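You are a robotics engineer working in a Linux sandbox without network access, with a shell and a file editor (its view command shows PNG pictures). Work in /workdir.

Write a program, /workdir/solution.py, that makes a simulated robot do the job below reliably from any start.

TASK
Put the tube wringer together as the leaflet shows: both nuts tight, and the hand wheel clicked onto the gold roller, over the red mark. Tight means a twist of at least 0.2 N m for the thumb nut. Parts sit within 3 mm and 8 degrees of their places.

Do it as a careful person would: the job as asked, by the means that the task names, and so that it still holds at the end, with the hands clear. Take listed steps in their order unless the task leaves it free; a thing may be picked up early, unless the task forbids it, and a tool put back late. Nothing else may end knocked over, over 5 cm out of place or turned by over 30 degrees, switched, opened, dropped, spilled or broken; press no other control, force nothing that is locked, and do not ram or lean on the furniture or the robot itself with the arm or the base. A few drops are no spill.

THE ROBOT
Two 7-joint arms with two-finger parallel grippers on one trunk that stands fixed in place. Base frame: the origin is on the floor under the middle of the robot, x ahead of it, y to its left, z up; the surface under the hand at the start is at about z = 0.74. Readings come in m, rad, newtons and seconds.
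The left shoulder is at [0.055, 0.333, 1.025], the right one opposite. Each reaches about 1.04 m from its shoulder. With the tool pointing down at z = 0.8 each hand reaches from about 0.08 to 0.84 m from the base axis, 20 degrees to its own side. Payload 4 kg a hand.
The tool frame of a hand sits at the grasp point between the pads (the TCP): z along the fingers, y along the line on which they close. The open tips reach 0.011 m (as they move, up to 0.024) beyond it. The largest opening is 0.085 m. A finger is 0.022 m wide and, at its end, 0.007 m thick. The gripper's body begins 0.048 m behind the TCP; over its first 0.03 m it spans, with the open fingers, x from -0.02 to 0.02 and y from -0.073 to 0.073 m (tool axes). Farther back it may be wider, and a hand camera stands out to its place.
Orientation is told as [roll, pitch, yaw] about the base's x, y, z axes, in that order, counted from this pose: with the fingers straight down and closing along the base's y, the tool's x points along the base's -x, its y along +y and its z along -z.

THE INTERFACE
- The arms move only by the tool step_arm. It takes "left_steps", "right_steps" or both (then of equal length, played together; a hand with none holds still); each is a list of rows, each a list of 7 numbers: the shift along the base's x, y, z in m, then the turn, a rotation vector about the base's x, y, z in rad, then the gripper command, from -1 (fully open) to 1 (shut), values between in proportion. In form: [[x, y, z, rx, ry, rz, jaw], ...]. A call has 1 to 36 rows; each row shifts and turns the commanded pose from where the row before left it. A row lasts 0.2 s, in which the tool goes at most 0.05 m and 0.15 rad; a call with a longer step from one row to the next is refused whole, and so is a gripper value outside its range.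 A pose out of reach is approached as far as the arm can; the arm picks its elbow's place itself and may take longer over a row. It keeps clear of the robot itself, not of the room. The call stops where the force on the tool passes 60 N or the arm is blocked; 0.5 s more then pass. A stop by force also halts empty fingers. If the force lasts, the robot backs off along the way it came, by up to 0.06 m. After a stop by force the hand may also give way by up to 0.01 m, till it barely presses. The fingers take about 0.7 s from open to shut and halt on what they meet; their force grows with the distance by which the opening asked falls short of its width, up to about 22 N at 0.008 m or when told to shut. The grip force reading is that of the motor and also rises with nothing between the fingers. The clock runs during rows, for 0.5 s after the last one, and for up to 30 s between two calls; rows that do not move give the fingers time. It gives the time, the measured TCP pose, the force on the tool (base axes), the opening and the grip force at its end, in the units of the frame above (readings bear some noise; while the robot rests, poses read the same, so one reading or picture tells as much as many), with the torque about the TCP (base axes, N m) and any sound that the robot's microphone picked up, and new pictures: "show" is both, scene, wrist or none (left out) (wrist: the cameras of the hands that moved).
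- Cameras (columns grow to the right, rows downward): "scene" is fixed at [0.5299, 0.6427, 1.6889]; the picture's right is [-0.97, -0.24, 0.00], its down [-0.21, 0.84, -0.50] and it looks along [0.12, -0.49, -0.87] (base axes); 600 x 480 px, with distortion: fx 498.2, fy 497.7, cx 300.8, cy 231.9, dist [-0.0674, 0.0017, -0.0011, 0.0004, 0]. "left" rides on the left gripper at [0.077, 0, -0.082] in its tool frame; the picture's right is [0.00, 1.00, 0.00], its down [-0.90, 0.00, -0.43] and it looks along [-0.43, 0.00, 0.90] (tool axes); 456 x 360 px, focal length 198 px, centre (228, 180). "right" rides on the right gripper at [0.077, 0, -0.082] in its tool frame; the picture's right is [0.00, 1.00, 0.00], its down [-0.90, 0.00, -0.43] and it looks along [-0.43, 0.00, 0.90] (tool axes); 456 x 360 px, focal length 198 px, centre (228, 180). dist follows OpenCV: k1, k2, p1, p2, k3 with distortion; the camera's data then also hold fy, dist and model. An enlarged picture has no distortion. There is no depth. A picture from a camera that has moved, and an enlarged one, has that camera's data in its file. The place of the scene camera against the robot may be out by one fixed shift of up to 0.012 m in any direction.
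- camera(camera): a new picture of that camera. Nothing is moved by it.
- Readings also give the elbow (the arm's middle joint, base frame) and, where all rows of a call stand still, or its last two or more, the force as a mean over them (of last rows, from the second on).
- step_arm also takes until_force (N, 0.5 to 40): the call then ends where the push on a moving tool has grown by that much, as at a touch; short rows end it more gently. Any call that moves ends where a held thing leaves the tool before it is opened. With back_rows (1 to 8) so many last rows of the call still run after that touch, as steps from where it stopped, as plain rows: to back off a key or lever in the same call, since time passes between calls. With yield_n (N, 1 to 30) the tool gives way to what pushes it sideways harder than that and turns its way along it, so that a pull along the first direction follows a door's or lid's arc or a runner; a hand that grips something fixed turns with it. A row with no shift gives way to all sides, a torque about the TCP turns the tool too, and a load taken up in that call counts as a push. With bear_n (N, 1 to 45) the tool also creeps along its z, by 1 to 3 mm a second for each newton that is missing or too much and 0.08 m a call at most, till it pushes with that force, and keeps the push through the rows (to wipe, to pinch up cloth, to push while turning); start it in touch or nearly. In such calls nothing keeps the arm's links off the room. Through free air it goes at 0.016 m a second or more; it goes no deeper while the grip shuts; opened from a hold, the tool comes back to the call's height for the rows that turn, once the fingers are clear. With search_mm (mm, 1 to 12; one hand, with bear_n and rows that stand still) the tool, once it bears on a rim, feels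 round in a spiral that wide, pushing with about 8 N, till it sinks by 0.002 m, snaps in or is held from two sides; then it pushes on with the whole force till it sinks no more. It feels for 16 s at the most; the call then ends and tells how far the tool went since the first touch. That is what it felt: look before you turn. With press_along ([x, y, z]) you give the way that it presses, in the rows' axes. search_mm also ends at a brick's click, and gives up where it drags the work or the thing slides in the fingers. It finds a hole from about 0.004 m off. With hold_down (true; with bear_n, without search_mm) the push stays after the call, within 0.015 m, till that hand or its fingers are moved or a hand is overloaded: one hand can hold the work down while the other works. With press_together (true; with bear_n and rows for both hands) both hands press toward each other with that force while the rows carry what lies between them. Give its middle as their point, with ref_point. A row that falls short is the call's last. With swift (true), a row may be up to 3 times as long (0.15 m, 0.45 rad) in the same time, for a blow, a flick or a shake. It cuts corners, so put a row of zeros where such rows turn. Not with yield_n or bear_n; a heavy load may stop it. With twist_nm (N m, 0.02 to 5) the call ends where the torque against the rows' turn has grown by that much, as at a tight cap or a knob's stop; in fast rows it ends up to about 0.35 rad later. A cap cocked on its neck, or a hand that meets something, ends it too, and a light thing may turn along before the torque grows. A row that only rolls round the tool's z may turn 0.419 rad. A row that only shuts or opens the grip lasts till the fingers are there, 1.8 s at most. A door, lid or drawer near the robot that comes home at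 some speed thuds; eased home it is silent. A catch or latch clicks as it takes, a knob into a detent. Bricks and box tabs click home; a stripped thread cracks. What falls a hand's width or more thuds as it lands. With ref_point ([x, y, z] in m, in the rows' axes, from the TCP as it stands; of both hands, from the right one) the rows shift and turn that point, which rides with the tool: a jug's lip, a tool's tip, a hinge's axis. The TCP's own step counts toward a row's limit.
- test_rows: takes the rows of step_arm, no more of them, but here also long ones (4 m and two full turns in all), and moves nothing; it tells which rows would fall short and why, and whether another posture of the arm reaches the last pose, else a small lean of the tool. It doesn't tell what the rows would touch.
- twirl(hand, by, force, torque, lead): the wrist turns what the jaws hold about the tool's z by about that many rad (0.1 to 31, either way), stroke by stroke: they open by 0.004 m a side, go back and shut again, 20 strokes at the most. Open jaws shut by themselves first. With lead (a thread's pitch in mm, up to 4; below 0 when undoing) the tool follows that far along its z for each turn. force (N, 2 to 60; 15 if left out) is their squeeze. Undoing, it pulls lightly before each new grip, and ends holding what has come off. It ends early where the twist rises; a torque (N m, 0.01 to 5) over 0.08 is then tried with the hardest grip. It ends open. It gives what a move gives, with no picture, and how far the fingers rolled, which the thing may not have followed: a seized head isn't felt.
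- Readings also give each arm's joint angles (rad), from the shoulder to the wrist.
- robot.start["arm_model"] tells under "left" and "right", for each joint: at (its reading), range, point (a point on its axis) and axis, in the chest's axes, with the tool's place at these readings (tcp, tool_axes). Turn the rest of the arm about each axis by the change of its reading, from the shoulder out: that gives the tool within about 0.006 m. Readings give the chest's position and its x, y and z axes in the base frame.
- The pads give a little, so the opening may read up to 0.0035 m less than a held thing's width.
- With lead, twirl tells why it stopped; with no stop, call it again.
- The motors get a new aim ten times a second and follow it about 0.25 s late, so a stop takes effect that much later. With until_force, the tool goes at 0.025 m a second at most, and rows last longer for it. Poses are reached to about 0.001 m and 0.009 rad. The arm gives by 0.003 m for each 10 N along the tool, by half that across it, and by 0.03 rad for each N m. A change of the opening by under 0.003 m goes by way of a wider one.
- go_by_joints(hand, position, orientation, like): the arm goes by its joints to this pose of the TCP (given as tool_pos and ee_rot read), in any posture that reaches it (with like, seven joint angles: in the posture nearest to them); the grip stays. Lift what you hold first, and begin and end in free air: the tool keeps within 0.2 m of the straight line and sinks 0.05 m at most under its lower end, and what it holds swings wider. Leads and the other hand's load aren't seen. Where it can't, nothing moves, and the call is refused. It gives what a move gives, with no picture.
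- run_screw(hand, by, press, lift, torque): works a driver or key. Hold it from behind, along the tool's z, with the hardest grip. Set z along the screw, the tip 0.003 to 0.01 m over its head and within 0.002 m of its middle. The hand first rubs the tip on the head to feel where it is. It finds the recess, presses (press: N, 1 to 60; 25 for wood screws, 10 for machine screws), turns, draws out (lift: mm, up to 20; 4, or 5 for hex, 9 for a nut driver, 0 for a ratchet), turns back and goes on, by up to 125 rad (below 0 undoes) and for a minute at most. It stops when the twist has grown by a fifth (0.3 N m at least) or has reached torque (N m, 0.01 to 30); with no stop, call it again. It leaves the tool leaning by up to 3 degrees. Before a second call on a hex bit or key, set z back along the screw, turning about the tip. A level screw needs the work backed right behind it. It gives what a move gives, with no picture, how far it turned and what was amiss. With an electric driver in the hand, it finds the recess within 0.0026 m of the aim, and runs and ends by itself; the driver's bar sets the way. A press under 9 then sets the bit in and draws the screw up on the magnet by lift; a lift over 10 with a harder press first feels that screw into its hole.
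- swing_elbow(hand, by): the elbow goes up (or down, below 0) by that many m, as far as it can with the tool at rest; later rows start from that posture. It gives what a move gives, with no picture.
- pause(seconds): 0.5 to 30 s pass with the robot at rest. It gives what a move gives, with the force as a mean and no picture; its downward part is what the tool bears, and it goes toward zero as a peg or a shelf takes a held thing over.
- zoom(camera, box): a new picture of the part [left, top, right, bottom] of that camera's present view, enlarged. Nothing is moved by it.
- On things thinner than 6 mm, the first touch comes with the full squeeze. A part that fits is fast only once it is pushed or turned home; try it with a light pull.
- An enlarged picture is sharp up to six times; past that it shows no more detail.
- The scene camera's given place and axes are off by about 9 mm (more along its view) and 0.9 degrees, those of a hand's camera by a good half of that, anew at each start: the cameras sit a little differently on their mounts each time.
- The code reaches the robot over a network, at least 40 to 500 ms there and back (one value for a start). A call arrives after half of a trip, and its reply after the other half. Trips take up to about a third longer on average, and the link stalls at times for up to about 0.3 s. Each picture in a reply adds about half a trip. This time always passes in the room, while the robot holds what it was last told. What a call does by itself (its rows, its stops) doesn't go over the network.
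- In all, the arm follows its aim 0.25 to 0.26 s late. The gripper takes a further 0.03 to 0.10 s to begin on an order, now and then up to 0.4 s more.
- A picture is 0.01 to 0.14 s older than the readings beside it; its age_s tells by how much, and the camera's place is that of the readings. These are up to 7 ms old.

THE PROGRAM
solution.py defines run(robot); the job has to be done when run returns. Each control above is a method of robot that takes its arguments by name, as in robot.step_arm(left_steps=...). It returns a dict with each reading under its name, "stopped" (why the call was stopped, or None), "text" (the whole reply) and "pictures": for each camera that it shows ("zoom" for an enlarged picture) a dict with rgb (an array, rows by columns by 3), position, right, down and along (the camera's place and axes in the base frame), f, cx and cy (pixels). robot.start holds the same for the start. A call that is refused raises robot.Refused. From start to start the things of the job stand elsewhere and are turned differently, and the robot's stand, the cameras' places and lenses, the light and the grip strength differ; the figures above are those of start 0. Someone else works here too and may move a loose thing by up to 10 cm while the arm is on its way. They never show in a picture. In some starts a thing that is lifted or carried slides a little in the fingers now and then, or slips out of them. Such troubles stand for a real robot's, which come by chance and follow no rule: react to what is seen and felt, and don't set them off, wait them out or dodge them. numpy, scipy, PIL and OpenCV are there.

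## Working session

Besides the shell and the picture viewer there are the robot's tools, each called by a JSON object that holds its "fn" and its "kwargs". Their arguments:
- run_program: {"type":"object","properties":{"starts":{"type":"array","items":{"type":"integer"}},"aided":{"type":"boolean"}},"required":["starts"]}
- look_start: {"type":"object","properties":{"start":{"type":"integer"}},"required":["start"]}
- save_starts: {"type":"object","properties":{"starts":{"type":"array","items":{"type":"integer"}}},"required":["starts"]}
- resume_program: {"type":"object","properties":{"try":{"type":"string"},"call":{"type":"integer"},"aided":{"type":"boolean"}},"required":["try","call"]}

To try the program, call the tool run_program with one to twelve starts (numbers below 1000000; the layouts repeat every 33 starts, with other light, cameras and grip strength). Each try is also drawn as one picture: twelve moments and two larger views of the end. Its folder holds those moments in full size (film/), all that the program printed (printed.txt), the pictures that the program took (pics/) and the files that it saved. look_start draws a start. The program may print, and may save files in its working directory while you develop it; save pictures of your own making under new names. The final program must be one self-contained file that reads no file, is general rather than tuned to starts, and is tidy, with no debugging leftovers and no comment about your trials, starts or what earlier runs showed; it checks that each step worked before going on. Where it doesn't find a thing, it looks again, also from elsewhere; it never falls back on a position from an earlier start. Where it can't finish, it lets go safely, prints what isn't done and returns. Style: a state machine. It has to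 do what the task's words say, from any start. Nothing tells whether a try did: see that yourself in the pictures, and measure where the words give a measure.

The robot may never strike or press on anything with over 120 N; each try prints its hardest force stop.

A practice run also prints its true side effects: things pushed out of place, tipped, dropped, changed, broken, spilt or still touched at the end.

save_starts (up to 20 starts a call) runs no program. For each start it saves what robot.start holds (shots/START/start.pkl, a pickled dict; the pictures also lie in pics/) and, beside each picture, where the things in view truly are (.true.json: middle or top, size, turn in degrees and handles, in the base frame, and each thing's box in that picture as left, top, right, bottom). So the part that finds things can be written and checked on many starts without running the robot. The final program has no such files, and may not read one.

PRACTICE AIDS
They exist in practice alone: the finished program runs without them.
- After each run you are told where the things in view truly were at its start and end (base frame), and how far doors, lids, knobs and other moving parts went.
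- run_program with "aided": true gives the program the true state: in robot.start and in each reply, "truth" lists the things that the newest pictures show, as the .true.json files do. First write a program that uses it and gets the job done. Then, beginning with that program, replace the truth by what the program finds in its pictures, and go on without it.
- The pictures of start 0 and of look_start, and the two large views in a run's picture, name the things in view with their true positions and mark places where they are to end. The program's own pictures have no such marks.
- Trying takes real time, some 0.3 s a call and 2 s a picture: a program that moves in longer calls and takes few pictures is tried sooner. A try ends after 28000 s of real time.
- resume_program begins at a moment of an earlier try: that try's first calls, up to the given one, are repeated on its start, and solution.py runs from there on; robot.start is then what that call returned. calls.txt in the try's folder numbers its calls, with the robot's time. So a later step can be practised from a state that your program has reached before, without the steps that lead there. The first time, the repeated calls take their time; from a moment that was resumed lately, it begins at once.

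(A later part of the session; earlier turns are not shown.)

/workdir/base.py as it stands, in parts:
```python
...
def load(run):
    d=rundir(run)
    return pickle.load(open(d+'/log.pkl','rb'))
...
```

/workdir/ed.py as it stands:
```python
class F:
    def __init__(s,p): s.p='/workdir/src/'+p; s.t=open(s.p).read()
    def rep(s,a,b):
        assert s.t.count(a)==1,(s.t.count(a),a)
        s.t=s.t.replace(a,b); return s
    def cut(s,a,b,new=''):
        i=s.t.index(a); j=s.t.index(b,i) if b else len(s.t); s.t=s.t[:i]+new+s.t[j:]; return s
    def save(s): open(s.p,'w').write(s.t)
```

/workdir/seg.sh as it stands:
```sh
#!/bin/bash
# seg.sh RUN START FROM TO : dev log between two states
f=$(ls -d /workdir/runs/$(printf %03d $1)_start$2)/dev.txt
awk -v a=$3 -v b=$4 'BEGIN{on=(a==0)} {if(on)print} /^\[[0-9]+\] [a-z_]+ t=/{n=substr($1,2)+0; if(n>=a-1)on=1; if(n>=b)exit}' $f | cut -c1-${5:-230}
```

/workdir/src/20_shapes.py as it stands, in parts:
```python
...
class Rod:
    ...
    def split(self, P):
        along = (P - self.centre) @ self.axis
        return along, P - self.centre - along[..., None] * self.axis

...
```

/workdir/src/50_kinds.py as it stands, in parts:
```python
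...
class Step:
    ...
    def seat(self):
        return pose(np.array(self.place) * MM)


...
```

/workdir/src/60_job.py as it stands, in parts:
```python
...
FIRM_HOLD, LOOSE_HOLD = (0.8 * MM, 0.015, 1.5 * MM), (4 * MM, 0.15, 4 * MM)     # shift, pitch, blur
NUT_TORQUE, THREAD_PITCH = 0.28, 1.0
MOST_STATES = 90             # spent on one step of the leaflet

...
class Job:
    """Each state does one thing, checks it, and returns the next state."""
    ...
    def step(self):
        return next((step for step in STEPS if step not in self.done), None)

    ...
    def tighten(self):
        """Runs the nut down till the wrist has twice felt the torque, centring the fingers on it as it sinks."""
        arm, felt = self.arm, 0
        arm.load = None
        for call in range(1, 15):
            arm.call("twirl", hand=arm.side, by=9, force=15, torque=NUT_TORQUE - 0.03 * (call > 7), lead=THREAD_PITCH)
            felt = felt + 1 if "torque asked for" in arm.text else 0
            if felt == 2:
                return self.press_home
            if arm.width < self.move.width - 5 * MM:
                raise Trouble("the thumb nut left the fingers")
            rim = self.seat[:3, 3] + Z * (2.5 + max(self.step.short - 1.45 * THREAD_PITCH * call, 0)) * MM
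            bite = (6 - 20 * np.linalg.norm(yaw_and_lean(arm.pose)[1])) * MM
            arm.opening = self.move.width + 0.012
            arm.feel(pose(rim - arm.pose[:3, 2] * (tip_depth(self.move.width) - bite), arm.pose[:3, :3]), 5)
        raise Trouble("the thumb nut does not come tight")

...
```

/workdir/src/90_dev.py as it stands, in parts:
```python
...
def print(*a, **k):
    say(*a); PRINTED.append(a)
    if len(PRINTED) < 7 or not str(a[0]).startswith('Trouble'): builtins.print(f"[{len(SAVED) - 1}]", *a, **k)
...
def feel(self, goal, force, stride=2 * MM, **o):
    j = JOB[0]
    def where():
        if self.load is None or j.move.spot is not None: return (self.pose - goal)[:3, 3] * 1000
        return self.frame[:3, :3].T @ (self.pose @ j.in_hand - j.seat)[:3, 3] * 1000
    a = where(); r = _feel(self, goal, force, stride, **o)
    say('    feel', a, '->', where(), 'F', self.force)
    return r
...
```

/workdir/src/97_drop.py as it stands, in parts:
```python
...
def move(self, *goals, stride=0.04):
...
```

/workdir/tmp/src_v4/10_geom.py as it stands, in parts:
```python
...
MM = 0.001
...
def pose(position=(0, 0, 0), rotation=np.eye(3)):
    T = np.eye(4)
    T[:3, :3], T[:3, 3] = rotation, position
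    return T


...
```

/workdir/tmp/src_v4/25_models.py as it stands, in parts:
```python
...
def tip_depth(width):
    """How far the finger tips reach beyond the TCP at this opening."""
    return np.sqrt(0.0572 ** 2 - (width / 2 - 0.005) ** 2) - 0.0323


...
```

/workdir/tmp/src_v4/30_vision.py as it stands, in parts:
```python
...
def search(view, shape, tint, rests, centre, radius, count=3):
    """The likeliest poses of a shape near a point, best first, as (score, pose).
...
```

```bash
cd /workdir && cat resume.sh build.sh && grep -n twirl runs/018_start69/calls.txt | cut -c1-200 && python3 -c "
import pickle
S=pickle.load(open('runs/018_start69/states.pkl','rb'))
print([(i,s[0],s[1]) for i,s in enumerate(S)][35:])
L=pickle.load(open('runs/018_start69/log.pkl','rb'))
for l in L[28:]:
    print(l['state'],[(t['name'],t['centre'],t['yaw']) for t in l['truth'] if 'nut' in t['name']])
print(L[-1]['truth'])
"
```

```text
#!/bin/bash
# resume.sh RUN:START INDEX [extra files]
cd /workdir; r=$1; i=$2; shift; shift
./build.sh "$*"
python3 - >> solution.py <<P
import pickle,glob,zlib,base64,sys
r,_,s='$r'.partition(':')
d=glob.glob('runs/%03d_start%s'%(int(r),s or '*'))[0]
s=pickle.load(open(d+'/states.pkl','rb'))[$i]
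print('\nRESUME =',repr(base64.b64encode(zlib.compress(pickle.dumps(s))).decode()))
print(d.split('/')[1],'call',s[0],s[1],file=sys.stderr)
P
#!/bin/bash
cd /workdir
cat src/[1-8]*.py > solution.py
if [ "$1" != final ]; then cat src/90_dev.py $1 >> solution.py; fi
python3 -c "import ast;ast.parse(open('solution.py').read())" && date
145:145 381.8 s twirl
147:147 418.2 s twirl
149:149 464.2 s twirl
151:151 510.4 s twirl
153:153 548.4 s twirl
155:155 577.9 s twirl
178:178 660.3 s twirl
180:180 706.4 s twirl
182:182 743.1 s twirl
184:184 789.0 s twirl
186:186 817.2 s twirl
188:188 864.1 s twirl
231:231 963.5 s twirl
236:236 988.3 s twirl
[(35, 134, 'pick'), (36, 139, 'carry_over'), (37, 140, 'insert'), (38, 144, 'tighten'), (39, 155, 'press_home'), (40, 161, 'choose'), (41, 161, 'approach'), (42, 165, 'pick'), (43, 172, 'carry_over'), (44, 173, 'insert'), (45, 177, 'tighten'), (46, 188, 'press_home'), (47, 194, 'choose'), (48, 204, 'approach'), (49, 208, 'pick'), (50, 213, 'carry_over'), (51, 214, 'insert'), (52, 219, 'click_on'), (53, 220, 'press_home'), (54, 238, 'finish')]
insert [('thumb nut', [0.496, 0.026, 0.871], -135.0), ('thumb nut', [0.643, -0.075, 0.747], -51.0)]
approach [('thumb nut', [0.497, 0.026, 0.853], -158.0), ('thumb nut', [0.643, -0.075, 0.747], -51.0)]
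approach [('thumb nut', [0.497, 0.026, 0.853], -158.0), ('thumb nut', [0.643, -0.075, 0.747], -51.0)]
insert [('thumb nut', [0.497, 0.026, 0.853], -158.0), ('thumb nut', [0.534, -0.075, 0.872], -1.0)]
calibrate [('thumb nut', [0.497, 0.026, 0.853], -158.0), ('thumb nut', [0.535, -0.076, 0.853], -25.0)]
calibrate [('thumb nut', [0.497, 0.026, 0.853], -158.0), ('thumb nut', [0.535, -0.076, 0.853], -25.0)]
calibrate [('thumb nut', [0.497, 0.026, 0.853], -158.0), ('thumb nut', [0.535, -0.076, 0.853], -25.0)]
calibrate [('thumb nut', [0.497, 0.026, 0.853], -158.0), ('thumb nut', [0.535, -0.076, 0.853], -25.0)]
approach [('thumb nut', [0.497, 0.026, 0.853], -158.0), ('thumb nut', [0.535, -0.076, 0.853], -25.0)]
approach [('thumb nut', [0.497, 0.026, 0.853], -158.0), ('thumb nut', [0.535, -0.076, 0.853], -25.0)]
insert [('thumb nut', [0.497, 0.026, 0.853], -158.0), ('thumb nut', [0.535, -0.076, 0.853], -25.0)]
[{'name': 'gold roller', 'centre': [0.516, -0.037, 0.775], 'size': [0.026, 0.026, 0.144], 'yaw': 179.0, 'tilt': 90, 'foot_top_z': [0.762, 0.788]}, {'name': 'silver roller', 'centre': [0.516, -0.025, 0.801], 'size': [0.026, 0.026, 0.122], 'yaw': 180.0, 'tilt': 90, 'foot_top_z': [0.788, 0.814]}, {'name': 'pressure block', 'centre': [0.516, 0.026, 0.821], 'size': [0.014, 0.014, 0.03], 'yaw': 180.0, 'tilt': 0, 'foot_top_z': [0.806, 0.836]}, {'name': 'pressure block', 'centre': [0.516, -0.076, 0.821], 'size': [0.014, 0.014, 0.03], 'yaw': 90.0, 'tilt': 0, 'foot_top_z': [0.806, 0.836]}, {'name': 'wringer bridge', 'centre': [0.517, -0.025, 0.849], 'size': [0.128, 0.054, 0.025], 'yaw': -90.0, 'tilt': 0, 'foot_top_z': [0.836, 0.861]}, {'name': 'hand wheel', 'centre': [0.516, -0.127, 0.775], 'size': [0.042, 0.04, 0.022], 'yaw': 177.0, 'tilt': 90, 'foot_top_z': [0.751, 0.798]}, {'name':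 'thumb nut', 'centre': [0.497, 0.026, 0.853], 'size': [0.026, 0.025, 0.014], 'yaw': -158.0, 'tilt': 0, 'foot_top_z': [0.846, 0.86]}, {'name': 'thumb nut', 'centre': [0.535, -0.076, 0.853], 'size': [0.026, 0.025, 0.014], 'yaw': -25.0, 'tilt': 0, 'foot_top_z': [0.846, 0.86]}, {'name': 'roller rest', 'centre': [0.469, -0.222, 0.746], 'size': [0.12, 0.2, 0.012], 'yaw': -90.0, 'tilt': 0, 'foot_top_z': [0.74, 0.751]}, {'name': 'tube wringer leaflet', 'centre': [0.805, 0.094, 0.873], 'size': [0.42, 0.193, 0.265], 'yaw': -96.0, 'tilt': 0, 'foot_top_z': [0.74, 1.005]}, {'name': 'crimson swatch', 'centre': [0.504, 0.627, 0.75], 'size': [0.044, 0.022, 0.02], 'yaw': -96.0, 'tilt': 0, 'foot_top_z': [0.74, 0.76]}, {'name': 'navy swatch', 'centre': [0.573, 0.628, 0.75], 'size': [0.044, 0.022, 0.02], 'yaw': -96.0, 'tilt': 0, 'foot_top_z': [0.74, 0.76]}, {'name': 'mint swatch', 'centre': [0.504, 0.712, 0.75], 'size': [0.044, 0.022, 0.02], 'yaw': -90.0, 'tilt': 0, 'foot_top_z': [0.74, 0.76]}, {'name': 'orange swatch', 'centre': [0.635, 0.626, 0.75], 'size': [0.044, 0.022, 0.02], 'yaw': -94.0, 'tilt': 0, 'foot_top_z': [0.74, 0.76]}]
```

```bash
cd /workdir && cat > t22.py <<'E'
import pickle,glob,sys,numpy as np
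for d in sorted(sum((glob.glob(f'runs/{int(r):03d}_start*') for r in sys.argv[1:]),[])):
    L=pickle.load(open(d+'/log.pkl','rb'))
    out=[]
    for i,l in enumerate(L):
        if l['state']=='insert' and l['truth']:
            for t in l['truth']:
                if 'nut' in t['name'] and t['centre'][2]>0.865:
                    end=[u for m in L[i:] for u in (m['truth'] or []) if 'nut' in u['name'] and u['centre'][2]<0.856 and np.hypot(*(np.array(u['centre'])-t['centre'])[:2])<0.008]
                    if end: out.append(round((end[-1]['yaw']-t['yaw']+180)%360-180))
    print(d,out)
E
python3 t22.py 15 18
```

```text
runs/015_start34 [-28, -31]
runs/015_start35 [-27, -28]
runs/015_start37 [-30, -29]
runs/015_start38 [-27, -34]
runs/015_start39 [-27, -30]
runs/015_start40 [-26, -25]
runs/015_start41 [-31, -30]
runs/015_start42 [-29, -24]
runs/015_start43 [-27, -30]
runs/015_start44 [-25, -28]
runs/015_start45 [-26, -26]
runs/015_start46 [-33, -22]
runs/018_start66 [-28, -28]
runs/018_start69 [-23, -24]
runs/018_start71 [-23, -24]
runs/018_start73 [-25, -26]
runs/018_start75 [-28, -24]
runs/018_start78 [-29, -30]
runs/018_start80 [-30, -29, -29]
runs/018_start81 [-24, -28]
runs/018_start82 [-23, -22]
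runs/018_start83 [-23, -30]
runs/018_start84 [-26, -27]
runs/018_start85 [-25, -26]
```

```bash
cd /workdir && cat > src/95_nut.py <<'E'

# dev: follows the nut's true turn through the twirls
def nut_true(self):
    r = self.robot.camera(camera=self.arm.side)
    return [(t['centre'], t['yaw']) for t in r['truth'] if 'nut' in t['name'] and np.hypot(*(np.array(t['centre']) - self.seat[:3, 3])[:2]) < 0.01]
def tighten(self):
    arm = self.arm; arm.load = None
    def centre(call, bite=6):
        rim = self.seat[:3, 3] + Z * (2.5 + max(self.step.short - 1.45 * THREAD_PITCH * call, 0)) * MM
        arm.opening = self.move.width + 0.012
        arm.feel(pose(rim - arm.pose[:3, 2] * (tip_depth(self.move.width) - bite * MM), arm.pose[:3, :3]), 5)
    def tw(by, torque, force=15):
        z = arm.pose[2, 3]
        arm.call("twirl", hand=arm.side, by=by, force=force, torque=torque, lead=THREAD_PITCH)
        builtins.print(by, torque, f'z {z:.4f}', re.sub(r'\s+', ' ', ' '.join(x for x in arm.text.split('\n') if not x.startswith(('left_', 'right_', 'chest', 'time'))))[:120], nut_true(self))
    builtins.print('start', nut_true(self))
    for call in range(1, 5):
        tw(9, 0.28); centre(call)
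    for torque in 0.05, 0.1, 0.15, 0.2, 0.24, 0.28, 0.28, 0.21, 0.21, 0.21, 0.35, 0.5:
        tw(3, torque); centre(9)
    raise SystemExit
Job.tighten = tighten
E
./resume.sh 18:69 45 src/95_nut.py
```

```text
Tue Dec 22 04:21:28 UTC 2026018_start69 call 177 tighten
```

{"fn": "resume_program", "kwargs": {"try": "018_start69", "call": 177, "aided": true}}

```text
start 69: the program ran to its end; ended at 1011 s after 49 calls; force stops 0; side effects: none; picture: runs/019_start69/film.png
truly, at the start (base frame, m): gold roller middle [0.399, -0.234, 0.761], turned 38.0 degrees; silver roller middle [0.464, -0.222, 0.761], turned 8.0 degrees; pressure block middle [0.4, 0.248, 0.755], turned -163.0 degrees; pressure block middle [0.325, 0.068, 0.755], turned 91.0 degrees; wringer bridge middle [0.545, 0.273, 0.752], turned 17.0 degrees; hand wheel middle [0.537, -0.222, 0.769], turned -180.0 degrees; thumb nut middle [0.616, 0.007, 0.747], turned 146.0 degrees; thumb nut middle [0.643, -0.075, 0.747], turned -51.0 degrees; roller rest middle [0.469, -0.222, 0.746], turned -90.0 degrees
truly, at the end (base frame, m): gold roller middle [0.516, -0.037, 0.775], turned 0.0 degrees; silver roller middle [0.516, -0.025, 0.801], turned 0.0 degrees; pressure block middle [0.516, 0.026, 0.821], turned -179.0 degrees; pressure block middle [0.516, -0.071, 0.828], turned 88.0 degrees; wringer bridge middle [0.545, 0.273, 0.752], turned 17.0 degrees; hand wheel middle [0.537, -0.222, 0.769], turned -180.0 degrees; thumb nut middle [0.497, 0.026, 0.853], turned -135.0 degrees; thumb nut middle [0.535, -0.076, 0.853], turned -3.0 degrees; roller rest middle [0.469, -0.222, 0.746], turned -90.0 degrees; tube wringer leaflet middle [0.805, 0.094, 0.873], turned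 -96.0 degrees; blue painting middle [0.426, -0.6, 0.748], turned -86.0 degrees; green painting middle [0.556, -0.6, 0.748], turned -93.0 degrees
start [([0.535, -0.076, 0.859], -4.0)]
9 0.28 z 0.8800 fingers rolled: 9.006 strokes: 5 [([0.535, -0.076, 0.858], -160.0)]
9 0.28 z 0.8788 fingers rolled: 9.006 strokes: 4 [([0.535, -0.076, 0.857], 44.0)]
9 0.28 z 0.8771 fingers rolled: 9.006 strokes: 4 [([0.535, -0.076, 0.855], -112.0)]
9 0.28 z 0.8764 fingers rolled: 9.006 strokes: 4 [([0.535, -0.076, 0.854], 93.0)]
3 0.05 z 0.8744 fingers rolled: 1.222 strokes: 3 stopped: the twist at the wrist rose to the torque asked for [([0.535, -0.076, 0.854], 20.0)]
3 0.1 z 0.8734 fingers rolled: 0.017 strokes: 2 stopped: the twist at the wrist rose to the torque asked for [([0.535, -0.076, 0.853], 8.0)]
3 0.15 z 0.8736 fingers rolled: 0.017 strokes: 2 stopped: the twist at the wrist rose to the torque asked for [([0.535, -0.076, 0.853], 5.0)]
3 0.2 z 0.8738 fingers rolled: 0.035 strokes: 2 stopped: the twist at the wrist rose to the torque asked for [([0.535, -0.076, 0.853], 1.0)]
3 0.24 z 0.8737 fingers rolled: 0.035 strokes: 2 stopped: the twist at the wrist rose to the torque asked for [([0.535, -0.076, 0.853], -3.0)]
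3 0.28 z 0.8727 fingers rolled: 0.017 strokes: 2 stopped: the twist at the wrist rose to the torque asked for [([0.535, -0.076, 0.853], -3.0)]
3 0.28 z 0.8733 fingers rolled: 1.676 strokes: 3 stopped: the twist at the wrist rose to the torque asked for [([0.535, -0.076, 0.853], -3.0)]
3 0.21 z 0.8738 fingers rolled: 1.082 strokes: 3 stopped: the twist at the wrist rose to the torque asked for [([0.535, -0.076, 0.853], -3.0)]
3 0.21 z 0.8735 fingers rolled: 0.017 strokes: 2 stopped: the twist at the wrist rose to the torque asked for [([0.535, -0.076, 0.853], -3.0)]
3 0.21 z 0.8735 fingers rolled: 0.017 strokes: 2 stopped: the twist at the wrist rose to the torque asked for [([0.535, -0.076, 0.853], -3.0)]
3 0.35 z 0.8728 fingers rolled: 3.002 strokes: 3 [([0.535, -0.076, 0.853], -3.0)]
3 0.5 z 0.8741 fingers rolled: 3.002 strokes: 3 [([0.535, -0.076, 0.853], -3.0)]
```

```bash
cd /workdir && cat > src/95_nut.py <<'E'

# dev: follows the nut's true turn through the twirls
def nut_true(self):
    r = self.robot.camera(camera=self.arm.side)
    return [(t['centre'][2], t['yaw']) for t in r['truth'] if 'nut' in t['name'] and np.hypot(*(np.array(t['centre']) - self.seat[:3, 3])[:2]) < 0.01]
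NUTS = []
def tighten(self):
    arm = self.arm; arm.load = None; NUTS.append(1); out = []
    def centre(call, bite=6):
        rim = self.seat[:3, 3] + Z * (2.5 + max(self.step.short - 1.45 * THREAD_PITCH * call, 0)) * MM
        arm.opening = self.move.width + 0.012
        arm.feel(pose(rim - arm.pose[:3, 2] * (tip_depth(self.move.width) - bite * MM), arm.pose[:3, :3]), 5)
    def tw(by, torque, force=15):
        arm.call("twirl", hand=arm.side, by=by, force=force, torque=torque, lead=THREAD_PITCH)
        out.append(f"{torque}:{re.search('rolled: ([-0-9.]+)', arm.text).group(1)}{'T' * ('asked' in arm.text)}{'CRACK' * ('crack' in arm.text)}>{nut_true(self)[0][1]:.0f}")
    out.append(f'start {nut_true(self)}')
    for call in range(1, 5):
        tw(9, 0.28); centre(call)
    for torque in (0.05, 0.1, 0.15, 0.2, 0.24, 0.28, 0.28, 0.35) if len(NUTS) == 1 else (0.28, 0.28, 0.21, 0.21, 0.28, 0.35):
        tw(3, torque); centre(9)
    builtins.print(' '.join(out))
    if len(NUTS) == 2: raise SystemExit
    return self.press_home
Job.tighten = tighten
E
./build.sh src/95_nut.py
```

```text
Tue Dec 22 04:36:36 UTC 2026
```

{"fn": "run_program", "kwargs": {"starts": [69,43,82], "aided": true}}

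```text
start 69: the program ran to its end; ended at 1061 s after 236 calls; force stops 0; side effects: none; picture: runs/020_start69/film.png
truly, at the start (base frame, m): gold roller middle [0.399, -0.234, 0.761], turned 38.0 degrees; silver roller middle [0.464, -0.222, 0.761], turned 8.0 degrees; pressure block middle [0.4, 0.248, 0.755], turned -163.0 degrees; pressure block middle [0.325, 0.068, 0.755], turned 91.0 degrees; wringer bridge middle [0.545, 0.273, 0.752], turned 17.0 degrees; hand wheel middle [0.537, -0.222, 0.769], turned -180.0 degrees; thumb nut middle [0.616, 0.007, 0.747], turned 146.0 degrees; thumb nut middle [0.643, -0.075, 0.747], turned -51.0 degrees; roller rest middle [0.469, -0.222, 0.746], turned -90.0 degrees
truly, at the end (base frame, m): gold roller middle [0.517, -0.037, 0.775], turned 178.0 degrees; silver roller middle [0.517, -0.024, 0.801], turned -172.0 degrees; pressure block middle [0.516, 0.026, 0.821], turned 180.0 degrees; wringer bridge middle [0.517, -0.025, 0.849], turned -90.0 degrees; hand wheel middle [0.537, -0.222, 0.769], turned -180.0 degrees; thumb nut middle [0.497, 0.026, 0.853], turned -158.0 degrees; thumb nut middle [0.535, -0.076, 0.853], turned -25.0 degrees; roller rest middle [0.469, -0.222, 0.746], turned -90.0 degrees; tube wringer leaflet middle [0.805, 0.094, 0.873], turned -96.0 degrees; blue painting middle [0.426, -0.6, 0.748], turned -86.0 degrees; green painting middle [0.556, -0.6, 0.748], turned -93.0 degrees
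start [(0.859, -134.0)] 0.28:9.006>69 0.28:9.006>-88 0.28:9.006>116 0.28:9.006>-40 0.05:1.065T>-126 0.1:0.035T>-139 0.15:0.035T>-146 0.2:0.035T>-152 0.24:0.035T>-155 0.28:2.775T>-156 0.28:1.553T>-157 0.35:3.002>-158
start [(0.859, 3.0)] 0.28:9.006>-148 0.28:9.006>56 0.28:9.006>-100 0.28:9.006>104 0.28:2.147T>-21 0.28:0.384T>-23 0.21:0.192T>-23 0.21:0.017T>-23 0.28:3.002>-25 0.35:3.002>-25

start 43: the program ran to its end; ended at 1092 s after 259 calls; force stops 0; side effects: none; picture: runs/020_start43/film.png
truly, at the start (base frame, m): gold roller middle [0.549, -0.348, 0.761], turned 65.0 degrees; silver roller middle [0.602, -0.309, 0.761], turned 35.0 degrees; pressure block middle [0.71, 0.019, 0.755], turned 146.0 degrees; pressure block middle [0.644, 0.064, 0.755], turned -19.0 degrees; wringer bridge middle [0.496, 0.147, 0.752], turned 116.0 degrees; hand wheel middle [0.667, -0.275, 0.769], turned -153.0 degrees; thumb nut middle [0.436, -0.155, 0.747], turned 90.0 degrees; thumb nut middle [0.667, -0.005, 0.747], turned -86.0 degrees; roller rest middle [0.606, -0.306, 0.746], turned -63.0 degrees
truly, at the end (base frame, m): gold roller middle [0.566, -0.087, 0.775], turned 180.0 degrees; silver roller middle [0.566, -0.075, 0.801], turned -180.0 degrees; pressure block middle [0.566, -0.126, 0.821], turned 90.0 degrees; pressure block middle [0.566, -0.024, 0.821], turned -90.0 degrees; wringer bridge middle [0.565, -0.076, 0.849], turned -90.0 degrees; hand wheel middle [0.667, -0.275, 0.769], turned -153.0 degrees; thumb nut middle [0.547, -0.024, 0.853], turned 144.0 degrees; thumb nut middle [0.585, -0.126, 0.853], turned -32.0 degrees; roller rest middle [0.606, -0.306, 0.746], turned -63.0 degrees; tube wringer leaflet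 middle [0.883, 0.039, 0.873], turned -101.0 degrees; crimson swatch middle [0.554, 0.577, 0.75], turned -96.0 degrees; mint swatch middle [0.554, 0.662, 0.75], turned -90.0 degrees; navy swatch middle [0.623, 0.578, 0.75], turned -96.0 degrees
start [(0.859, 171.0)] 0.28:9.006>16 0.28:9.006>-138 0.28:9.006>79 0.28:9.006>-76 0.05:1.763T>177 0.1:0.035T>159 0.15:0.035T>151 0.2:0.035T>149 0.24:0.017T>148 0.28:0.017T>146 0.28:3.002>144 0.35:3.002>144
start [(0.859, -4.0)] 0.28:9.006>-149 0.28:9.006>56 0.28:9.006>-100 0.28:9.006>104 0.28:2.461T>-26 0.28:3.002>-29 0.21:0.559T>-30 0.21:0.017T>-30 0.28:2.496T>-32 0.35:3.002>-32

start 82: the program ran to its end; ended at 1027 s after 268 calls; force stops 0; side effects: none; picture: runs/020_start82/film.png
truly, at the start (base frame, m): gold roller middle [0.622, -0.167, 0.761], turned 24.0 degrees; silver roller middle [0.688, -0.171, 0.761], turned -6.0 degrees; pressure block middle [0.544, 0.158, 0.755], turned 95.0 degrees; pressure block middle [0.529, -0.042, 0.755], turned 19.0 degrees; wringer bridge middle [0.69, 0.271, 0.752], turned 29.0 degrees; hand wheel middle [0.759, -0.189, 0.769], turned 166.0 degrees; thumb nut middle [0.541, 0.073, 0.747], turned 125.0 degrees; thumb nut middle [0.762, 0.047, 0.747], turned -131.0 degrees; roller rest middle [0.692, -0.173, 0.746], turned -104.0 degrees
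truly, at the end (base frame, m): gold roller middle [0.666, 0.013, 0.775], turned 0.0 degrees; silver roller middle [0.667, 0.024, 0.801], turned 0.0 degrees; wringer bridge middle [0.666, 0.024, 0.849], turned -90.0 degrees; hand wheel middle [0.759, -0.189, 0.769], turned 166.0 degrees; thumb nut middle [0.647, 0.076, 0.853], turned 169.0 degrees; thumb nut middle [0.685, -0.026, 0.853], turned -159.0 degrees; roller rest middle [0.692, -0.173, 0.746], turned -104.0 degrees; tube wringer leaflet middle [0.969, 0.036, 0.873], turned -83.0 degrees; blue painting middle [0.576, -0.55, 0.748], turned -86.0 degrees
start [(0.859, -166.0)] 0.28:9.006>36 0.28:9.006>-123 0.28:9.006>81 0.28:9.006>-75 0.05:1.239T>-159 0.1:0.192T>-175 0.15:0.017T>-177 0.2:0.017T>-180 0.24:0.035T>174 0.28:0.017T>172 0.28:1.152T>170 0.35:3.002>169
start [(0.859, -136.0)] 0.28:9.006>65 0.28:9.006>-91 0.28:9.006>114 0.28:9.006>-42 0.28:2.356T>-153 0.28:0.017T>-156 0.21:0.0T>-157 0.21:0.017T>-158 0.28:0.017T>-158 0.35:3.002>-159
```

```bash
cd /workdir && python3 - <<'E'
from ed import F
F('60_job.py').rep("NUT_TORQUE, THREAD_PITCH = 0.28, 1.0\n", "NUT_TORQUES = 0.28, 0.22     # asked at first, and at last of fingers that slip on the rim\nTHREAD_PITCH = 1.0\n").rep(
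"""            arm.call("twirl", hand=arm.side, by=9, force=15, torque=NUT_TORQUE - 0.03 * (call > 7), lead=THREAD_PITCH)
""", """            torque = float(np.interp(call, (6, 10), NUT_TORQUES))
            arm.call("twirl", hand=arm.side, by=9, force=15, torque=torque, lead=THREAD_PITCH)
""").save()
E
./seg.sh 18 75 14 36 260
```

```text
     > 194s F [ 0.1 -0.6  0.1] T [-0.01, -0.03, 0.02] w 0.0001 (0.6670,0.0252,0.8377,-89.8) stopped in row 12 (left hand): TOUCH
    feel [ 0.5  0.4 24.5] -> [ 0.6 -0.6  8. ] F [ 0.1 -0.6  0.1]
[14] press_home t=195 cpu=0.1 
[15] choose t=195 cpu=1.5 pressure block/0 0.80 (0.7213,0.2017,0.7550,39.3) left cost 0.18 lean 0/0 spot None
    view#17 true [([0.502, 0.212, 0.755], -6.0), ([0.722, 0.202, 0.755], -43.0)]
    spot#18 0 0.88 (0.7221,0.2021,0.7550,46.7); 0 0.71 (0.7247,0.2042,0.7630,43.0)
[16] approach t=204 cpu=0.5 
    feel [ 0.05 -0.34 27.73] -> [-0.25  0.76  1.63] F [-0.7 -0.2 -0.3]
    feel [-126.39   56.47  -66.4 ] -> [-124.19   56.87  -45.9 ] F [0.1 0.3 0.8]
[17] pick t=213 cpu=0.0 w 0.0139 q [ 0.12  1.12 -0.22  0.78  0.21  1.26 -1.1 ]
[18] carry_over t=217 cpu=0.1 w 0.0139 q [ 0.27  1.02 -0.37  0.82  0.32  1.35 -0.55]
    view#19 true [([0.502, 0.212, 0.755], -6.0), ([0.667, 0.078, 0.844], -89.0)]
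    fit#19 BLOCK s=0.75 (0.6666,0.0781,0.8447,0.7) d=[ 0.32 -0.13  0.16] [-0.04  0.03 -0.01] 
    fit#19 BLOCK s=0.79 (0.6671,0.0781,0.8454,0.7) d=[ 0.8  -0.16  0.87] [-0.05  0.31 -0.03] 
     > 222s F [ 0.1 -0.1  1.2] T [0.0, 0.0, 0.0] w 0.0139 (0.6663,0.0755,0.8484,0.2) stopped in row 14 (left hand): TOUCH
    feel [ 0.09  0.17 18.06] -> [ 0.43  0.21 -0.44] F [ 0.1 -0.1  1.2]
[19] insert t=222 cpu=0.2 
     > 230s F [-0.6  0.   0.2] T [0.03, 0.01, 0.0] w 0.0 (0.6656,0.0750,0.8596,0.2) stopped in row 11 (left hand): TOUCH
    feel [-1.5 -0.1 23.9] -> [-0.7 -0.5  7.8] F [-0.6  0.   0.2]
[20] press_home t=231 cpu=0.1 
    fit#20 FRAME s=0.72 (0.6658,0.0247,0.7400,-90.0) d=[0.1  0.05 0.  ] [-0.    0.   -0.12] [ 4.02  3.61 -0.57  2.93  7.16 -2.97]
[21] calibrate t=254 cpu=1.3 
[21] choose t=254 cpu=2.5 pressure block/0 0.59 (0.7026,-0.0732,0.7630,0.9) right cost 0.68 lean 0/0 spot None
    view#24 true [([0.502, 0.212, 0.755], -6.0), ([0.666, 0.076, 0.821], -90.0)]
    spot#25 0 0.41 (0.7022,-0.0540,0.7630,-1.2); 0 0.40 (0.7026,-0.0573,0.7550,-1.4)
[22] approach t=263 cpu=0.4 
Trouble: the pressure block is not where it was seen
[23] recover t=272 cpu=0.0 
[24] survey t=335 cpu=56.8 thumb nut/0 1.11 (0.6748,0.2218,0.7470,-0.0); thumb nut/0 1.08 (0.8204,-0.0208,0.7470,0.0); bridge/0 0.75 (0.5356,0.0211,0.7400,126.2); hand wheel/0 0.59 (0.7123,-0.1621,0.7688,80.8); pressure block/0 0.56 (0.6259,-0.0582,0.7630,0.4)
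    spot#32 0 0.60 (0.6272,-0.0579,0.7560,89.8); 0 0.57 (0.6272,-0.0578,0.7585,90.2); 0 0.55 (0.6275,-0.0511,0.7607,85.1); 0 0.52 (0.6275,-0.0492,0.7748,92.3)
    spot#34 1 0.59 (0.6755,-0.0253,0.8243,160.8); 1 0.52 (0.6857,-0.0256,0.8623,167.2); 1 0.52 (0.6803,-0.0234,0.8550,180.0); 1 0.52 (0.6935,-0.0653,0.7480,-178.2)
[25] search_frame t=365 cpu=37.6 thumb nut/0 1.11 (0.6748,0.2218,0.7470,-0.0); thumb nut/0 1.08 (0.8204,-0.0208,0.7470,0.0); bridge/0 0.75 (0.5356,0.0211,0.7400,126.2); hand wheel/0 0.59 (0.7123,-0.1621,0.7688,80.8); pressure block/0 0.59 (0.6272,-0.0579,0.756
[26] choose t=404 cpu=1.4 pressure block/0 0.59 (0.6272,-0.0579,0.7560,89.8) right cost 0.79 lean 6/6 spot None
    spot#37 0 0.50 (0.6298,-0.0646,0.7588,-0.0); 0 0.37 (0.6304,-0.0521,0.7706,5.9); 0 0.35 (0.6309,-0.0433,0.7630,-6.6); 0 0.31 (0.6288,-0.0327,0.7630,1.0)
[27] approach t=410 cpu=2.5 
Trouble: the pressure block is not where it was seen
[28] recover t=420 cpu=0.0 
[29] survey t=474 cpu=46.7 thumb nut/0 1.09 (0.6747,0.2217,0.7470,0.0); thumb nut/0 1.06 (0.8207,-0.0202,0.7470,-0.0); bridge/0 0.76 (0.5356,0.0209,0.7400,126.2); hand wheel/0 0.72 (0.7118,-0.1621,0.7688,-96.8); pressure block/0 0.57 (0.5011,0.2117,0.7550,-4.1
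    spot#45 0 0.52 (0.6689,-0.0148,0.8700,1.5); 0 0.52 (0.6634,-0.0164,0.8560,1.8); 1 0.50 (0.5790,-0.0293,0.7822,-141.9); 1 0.50 (0.5788,-0.0295,0.7817,-141.9)
    spot#47 1 0.56 (0.6425,0.0490,0.7880,89.5); 1 0.55 (0.6429,0.0535,0.7965,89.9); 1 0.55 (0.6426,0.0537,0.7870,89.9); 1 0.55 (0.6426,0.0536,0.7862,89.8)
[30] search_frame t=504 cpu=38.8 thumb nut/0 1.09 (0.6747,0.2217,0.7470,0.0); thumb nut/0 1.06 (0.8207,-0.0202,0.7470,-0.0); bridge/0 0.76 (0.5356,0.0209,0.7400,126.2); hand wheel/0 0.72 (0.7118,-0.1621,0.7688,-96.8); pressure block/0 0.57 (0.5011,0.2117,0.755
[31] choose t=504 cpu=0.8 pressure block/0 0.57 (0.5011,0.2117,0.7550,-4.1) left cost 0.36 lean 0/0 spot None
    spot#49 0 0.45 (0.5013,0.2120,0.7545,84.7); 0 0.45 (0.5013,0.2120,0.7545,84.8); 1 0.40 (0.4930,0.2130,0.7470,-5.4); 1 0.40 (0.4944,0.2123,0.7550,-4.5)
[32] approach t=541 cpu=3.4 
Trouble: the pressure block is not where it was seen
[33] recover t=552 cpu=0.0 
[34] survey t=611 cpu=52.5 thumb nut/0 1.07 (0.6758,0.2223,0.7470,0.0); thumb nut/0 1.06 (0.8203,-0.0206,0.7470,0.0); hand wheel/0 0.82 (0.7118,-0.1631,0.7688,-95.9); bridge/0 0.79 (0.5353,0.0207,0.7400,126.5); pressure block/1 0.54 (0.4960,0.2297,0.7470,-58.8
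    spot#56 1 0.57 (0.6430,0.0542,0.7883,89.9); 1 0.57 (0.6430,0.0542,0.7881,90.0); 1 0.56 (0.6430,0.0545,0.7889,89.4); 1 0.56 (0.6430,0.0544,0.7887,89.5)
    spot#58 0 0.52 (0.6659,-0.0147,0.8630,-3.6); 0 0.51 (0.6625,-0.0164,0.8560,-0.6); 0 0.51 (0.6868,-0.0599,0.7623,-1.7); 0 0.50 (0.6674,-0.0149,0.8700,4.1)
[35] search_frame t=635 cpu=38.1 thumb nut/0 1.07 (0.6758,0.2223,0.7470,0.0); thumb nut/0 1.06 (0.8203,-0.0206,0.7470,0.0); hand wheel/0 0.82 (0.7118,-0.1631,0.7688,-95.9); bridge/0 0.79 (0.5353,0.0207,0.7400,126.5); pressure block/1 0.54 (0.4960,0.2297,0.7470
[36] choose t=673 cpu=8.0 pressure block/1 0.54 (0.4960,0.2297,0.7470,-58.8) right cost 2.28 lean 35/55 spot pressure block/0 1.00 (0.5159,0.2248,0.7550,-45.0)
```

```bash
cd /workdir && ./seg.sh 18 85 26 36 260; cat sv2.py
```

```text
     > 310s F [ 0.  -0.2  1.4] T [-0.02, 0.02, 0.02] w 0.0 (0.6648,-0.0779,0.8603,-0.5) stopped in row 12 (left hand): TOUCH
    feel [ 0.3 -0.3 25.6] -> [ 1.2 -1.6  7.8] F [ 0.  -0.2  1.4]
[26] press_home t=312 cpu=0.2 
[27] choose t=312 cpu=0.8 bridge/0 0.90 (0.7470,0.2447,0.7400,121.2) left cost 0.36 lean 6/6 spot None
    view#28 true [([0.747, 0.244, 0.752], -59.0)]
    spot#29 0 0.86 (0.7472,0.2447,0.7400,121.3); 0 0.68 (0.7457,0.2435,0.7480,121.6)
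[28] approach t=318 cpu=0.8 
    feel [-2.82  2.37 27.61] -> [-0.02 -1.03 -0.89] F [ 0.3  0.6 -0.1]
[29] pick t=324 cpu=0.0 w 0.0 q [-0.15  1.25 -0.79  0.81  0.71  1.22  0.64]
Trouble: the fingers missed the bridge
[30] recover t=332 cpu=0.0 
    view#30 true [([0.802, 0.173, 0.752], -59.0)]
[31] survey t=389 cpu=48.6 thumb nut/0 1.07 (0.5157,0.0541,0.7470,0.0); thumb nut/0 1.04 (0.6803,0.1227,0.7470,0.0); hand wheel/0 0.85 (0.8049,-0.2105,0.7688,-85.6); bridge/0 0.83 (0.8026,0.1734,0.7400,121.3)
    spot#36 0 0.61 (0.6447,-0.0339,0.8410,93.5); 0 0.60 (0.6450,-0.0309,0.8480,92.4); 0 0.59 (0.6440,-0.0322,0.8550,93.0); 1 0.55 (0.6953,-0.1468,0.7726,-176.0)
    spot#38 0 0.56 (0.6892,-0.0161,0.8314,88.3); 0 0.56 (0.6842,-0.0107,0.8480,90.9); 0 0.55 (0.6870,-0.0198,0.8210,89.9); 0 0.55 (0.6845,-0.0412,0.7810,89.9)
[32] search_frame t=420 cpu=48.0 thumb nut/0 1.07 (0.5157,0.0541,0.7470,0.0); thumb nut/0 1.04 (0.6803,0.1227,0.7470,0.0); hand wheel/0 0.85 (0.8049,-0.2105,0.7688,-85.6); bridge/0 0.83 (0.8026,0.1734,0.7400,121.3)
[33] choose t=459 cpu=0.5 bridge/0 0.83 (0.8026,0.1734,0.7400,121.3) left cost 0.82 lean 12/12 spot None
    spot#41 0 0.84 (0.8024,0.1737,0.7400,121.2); 0 0.83 (0.8024,0.1735,0.7406,121.3); 1 0.29 (0.8181,0.1820,0.7670,123.2); 1 0.28 (0.8162,0.1798,0.7750,125.2)
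[34] approach t=466 cpu=2.3 
    feel [-2.24  4.99 27.48] -> [ 0.86  0.99 -0.52] F [0.5 0.2 0. ]
    feel [-198.52  136.24  -96.5 ] -> [-199.32  136.64  -75.9 ] F [-0.7  0.1 -1.3]
[35] pick t=475 cpu=0.0 w 0.0136 q [ 0.05  1.32 -0.5   0.41  0.33  1.31  0.81]
[36] carry_over t=479 cpu=0.0 w 0.0136 q [ 0.27  1.08 -0.61  0.68  0.36  1.36  0.95]
from base import *
ims=[]; sc=float(sys.argv[1]); cols=int(sys.argv[2]); C={}
for a in sys.argv[3:]:
    r,s,k=a.split(':'); L=C.get((r,s)) or C.setdefault((r,s),load(f'{r}:{s}'))
    l=L[int(k)]; v=mkview(l,False); fits=[f for f in l['fits'] if f[0] in SHAPES]
    fits=sorted(fits,key=lambda f:-f[3])[:1]
    im=draw(v,[(SHAPES[f[0]],f[2]) for f in fits],sc); cv2.putText(im,f"{a} {l['state']} "+' '.join('%.2f'%f[3] for f in fits),(5,15),0,0.5,(0,255,255),1); ims.append(im)
M(ims,cols,'tmp/a.png')
```

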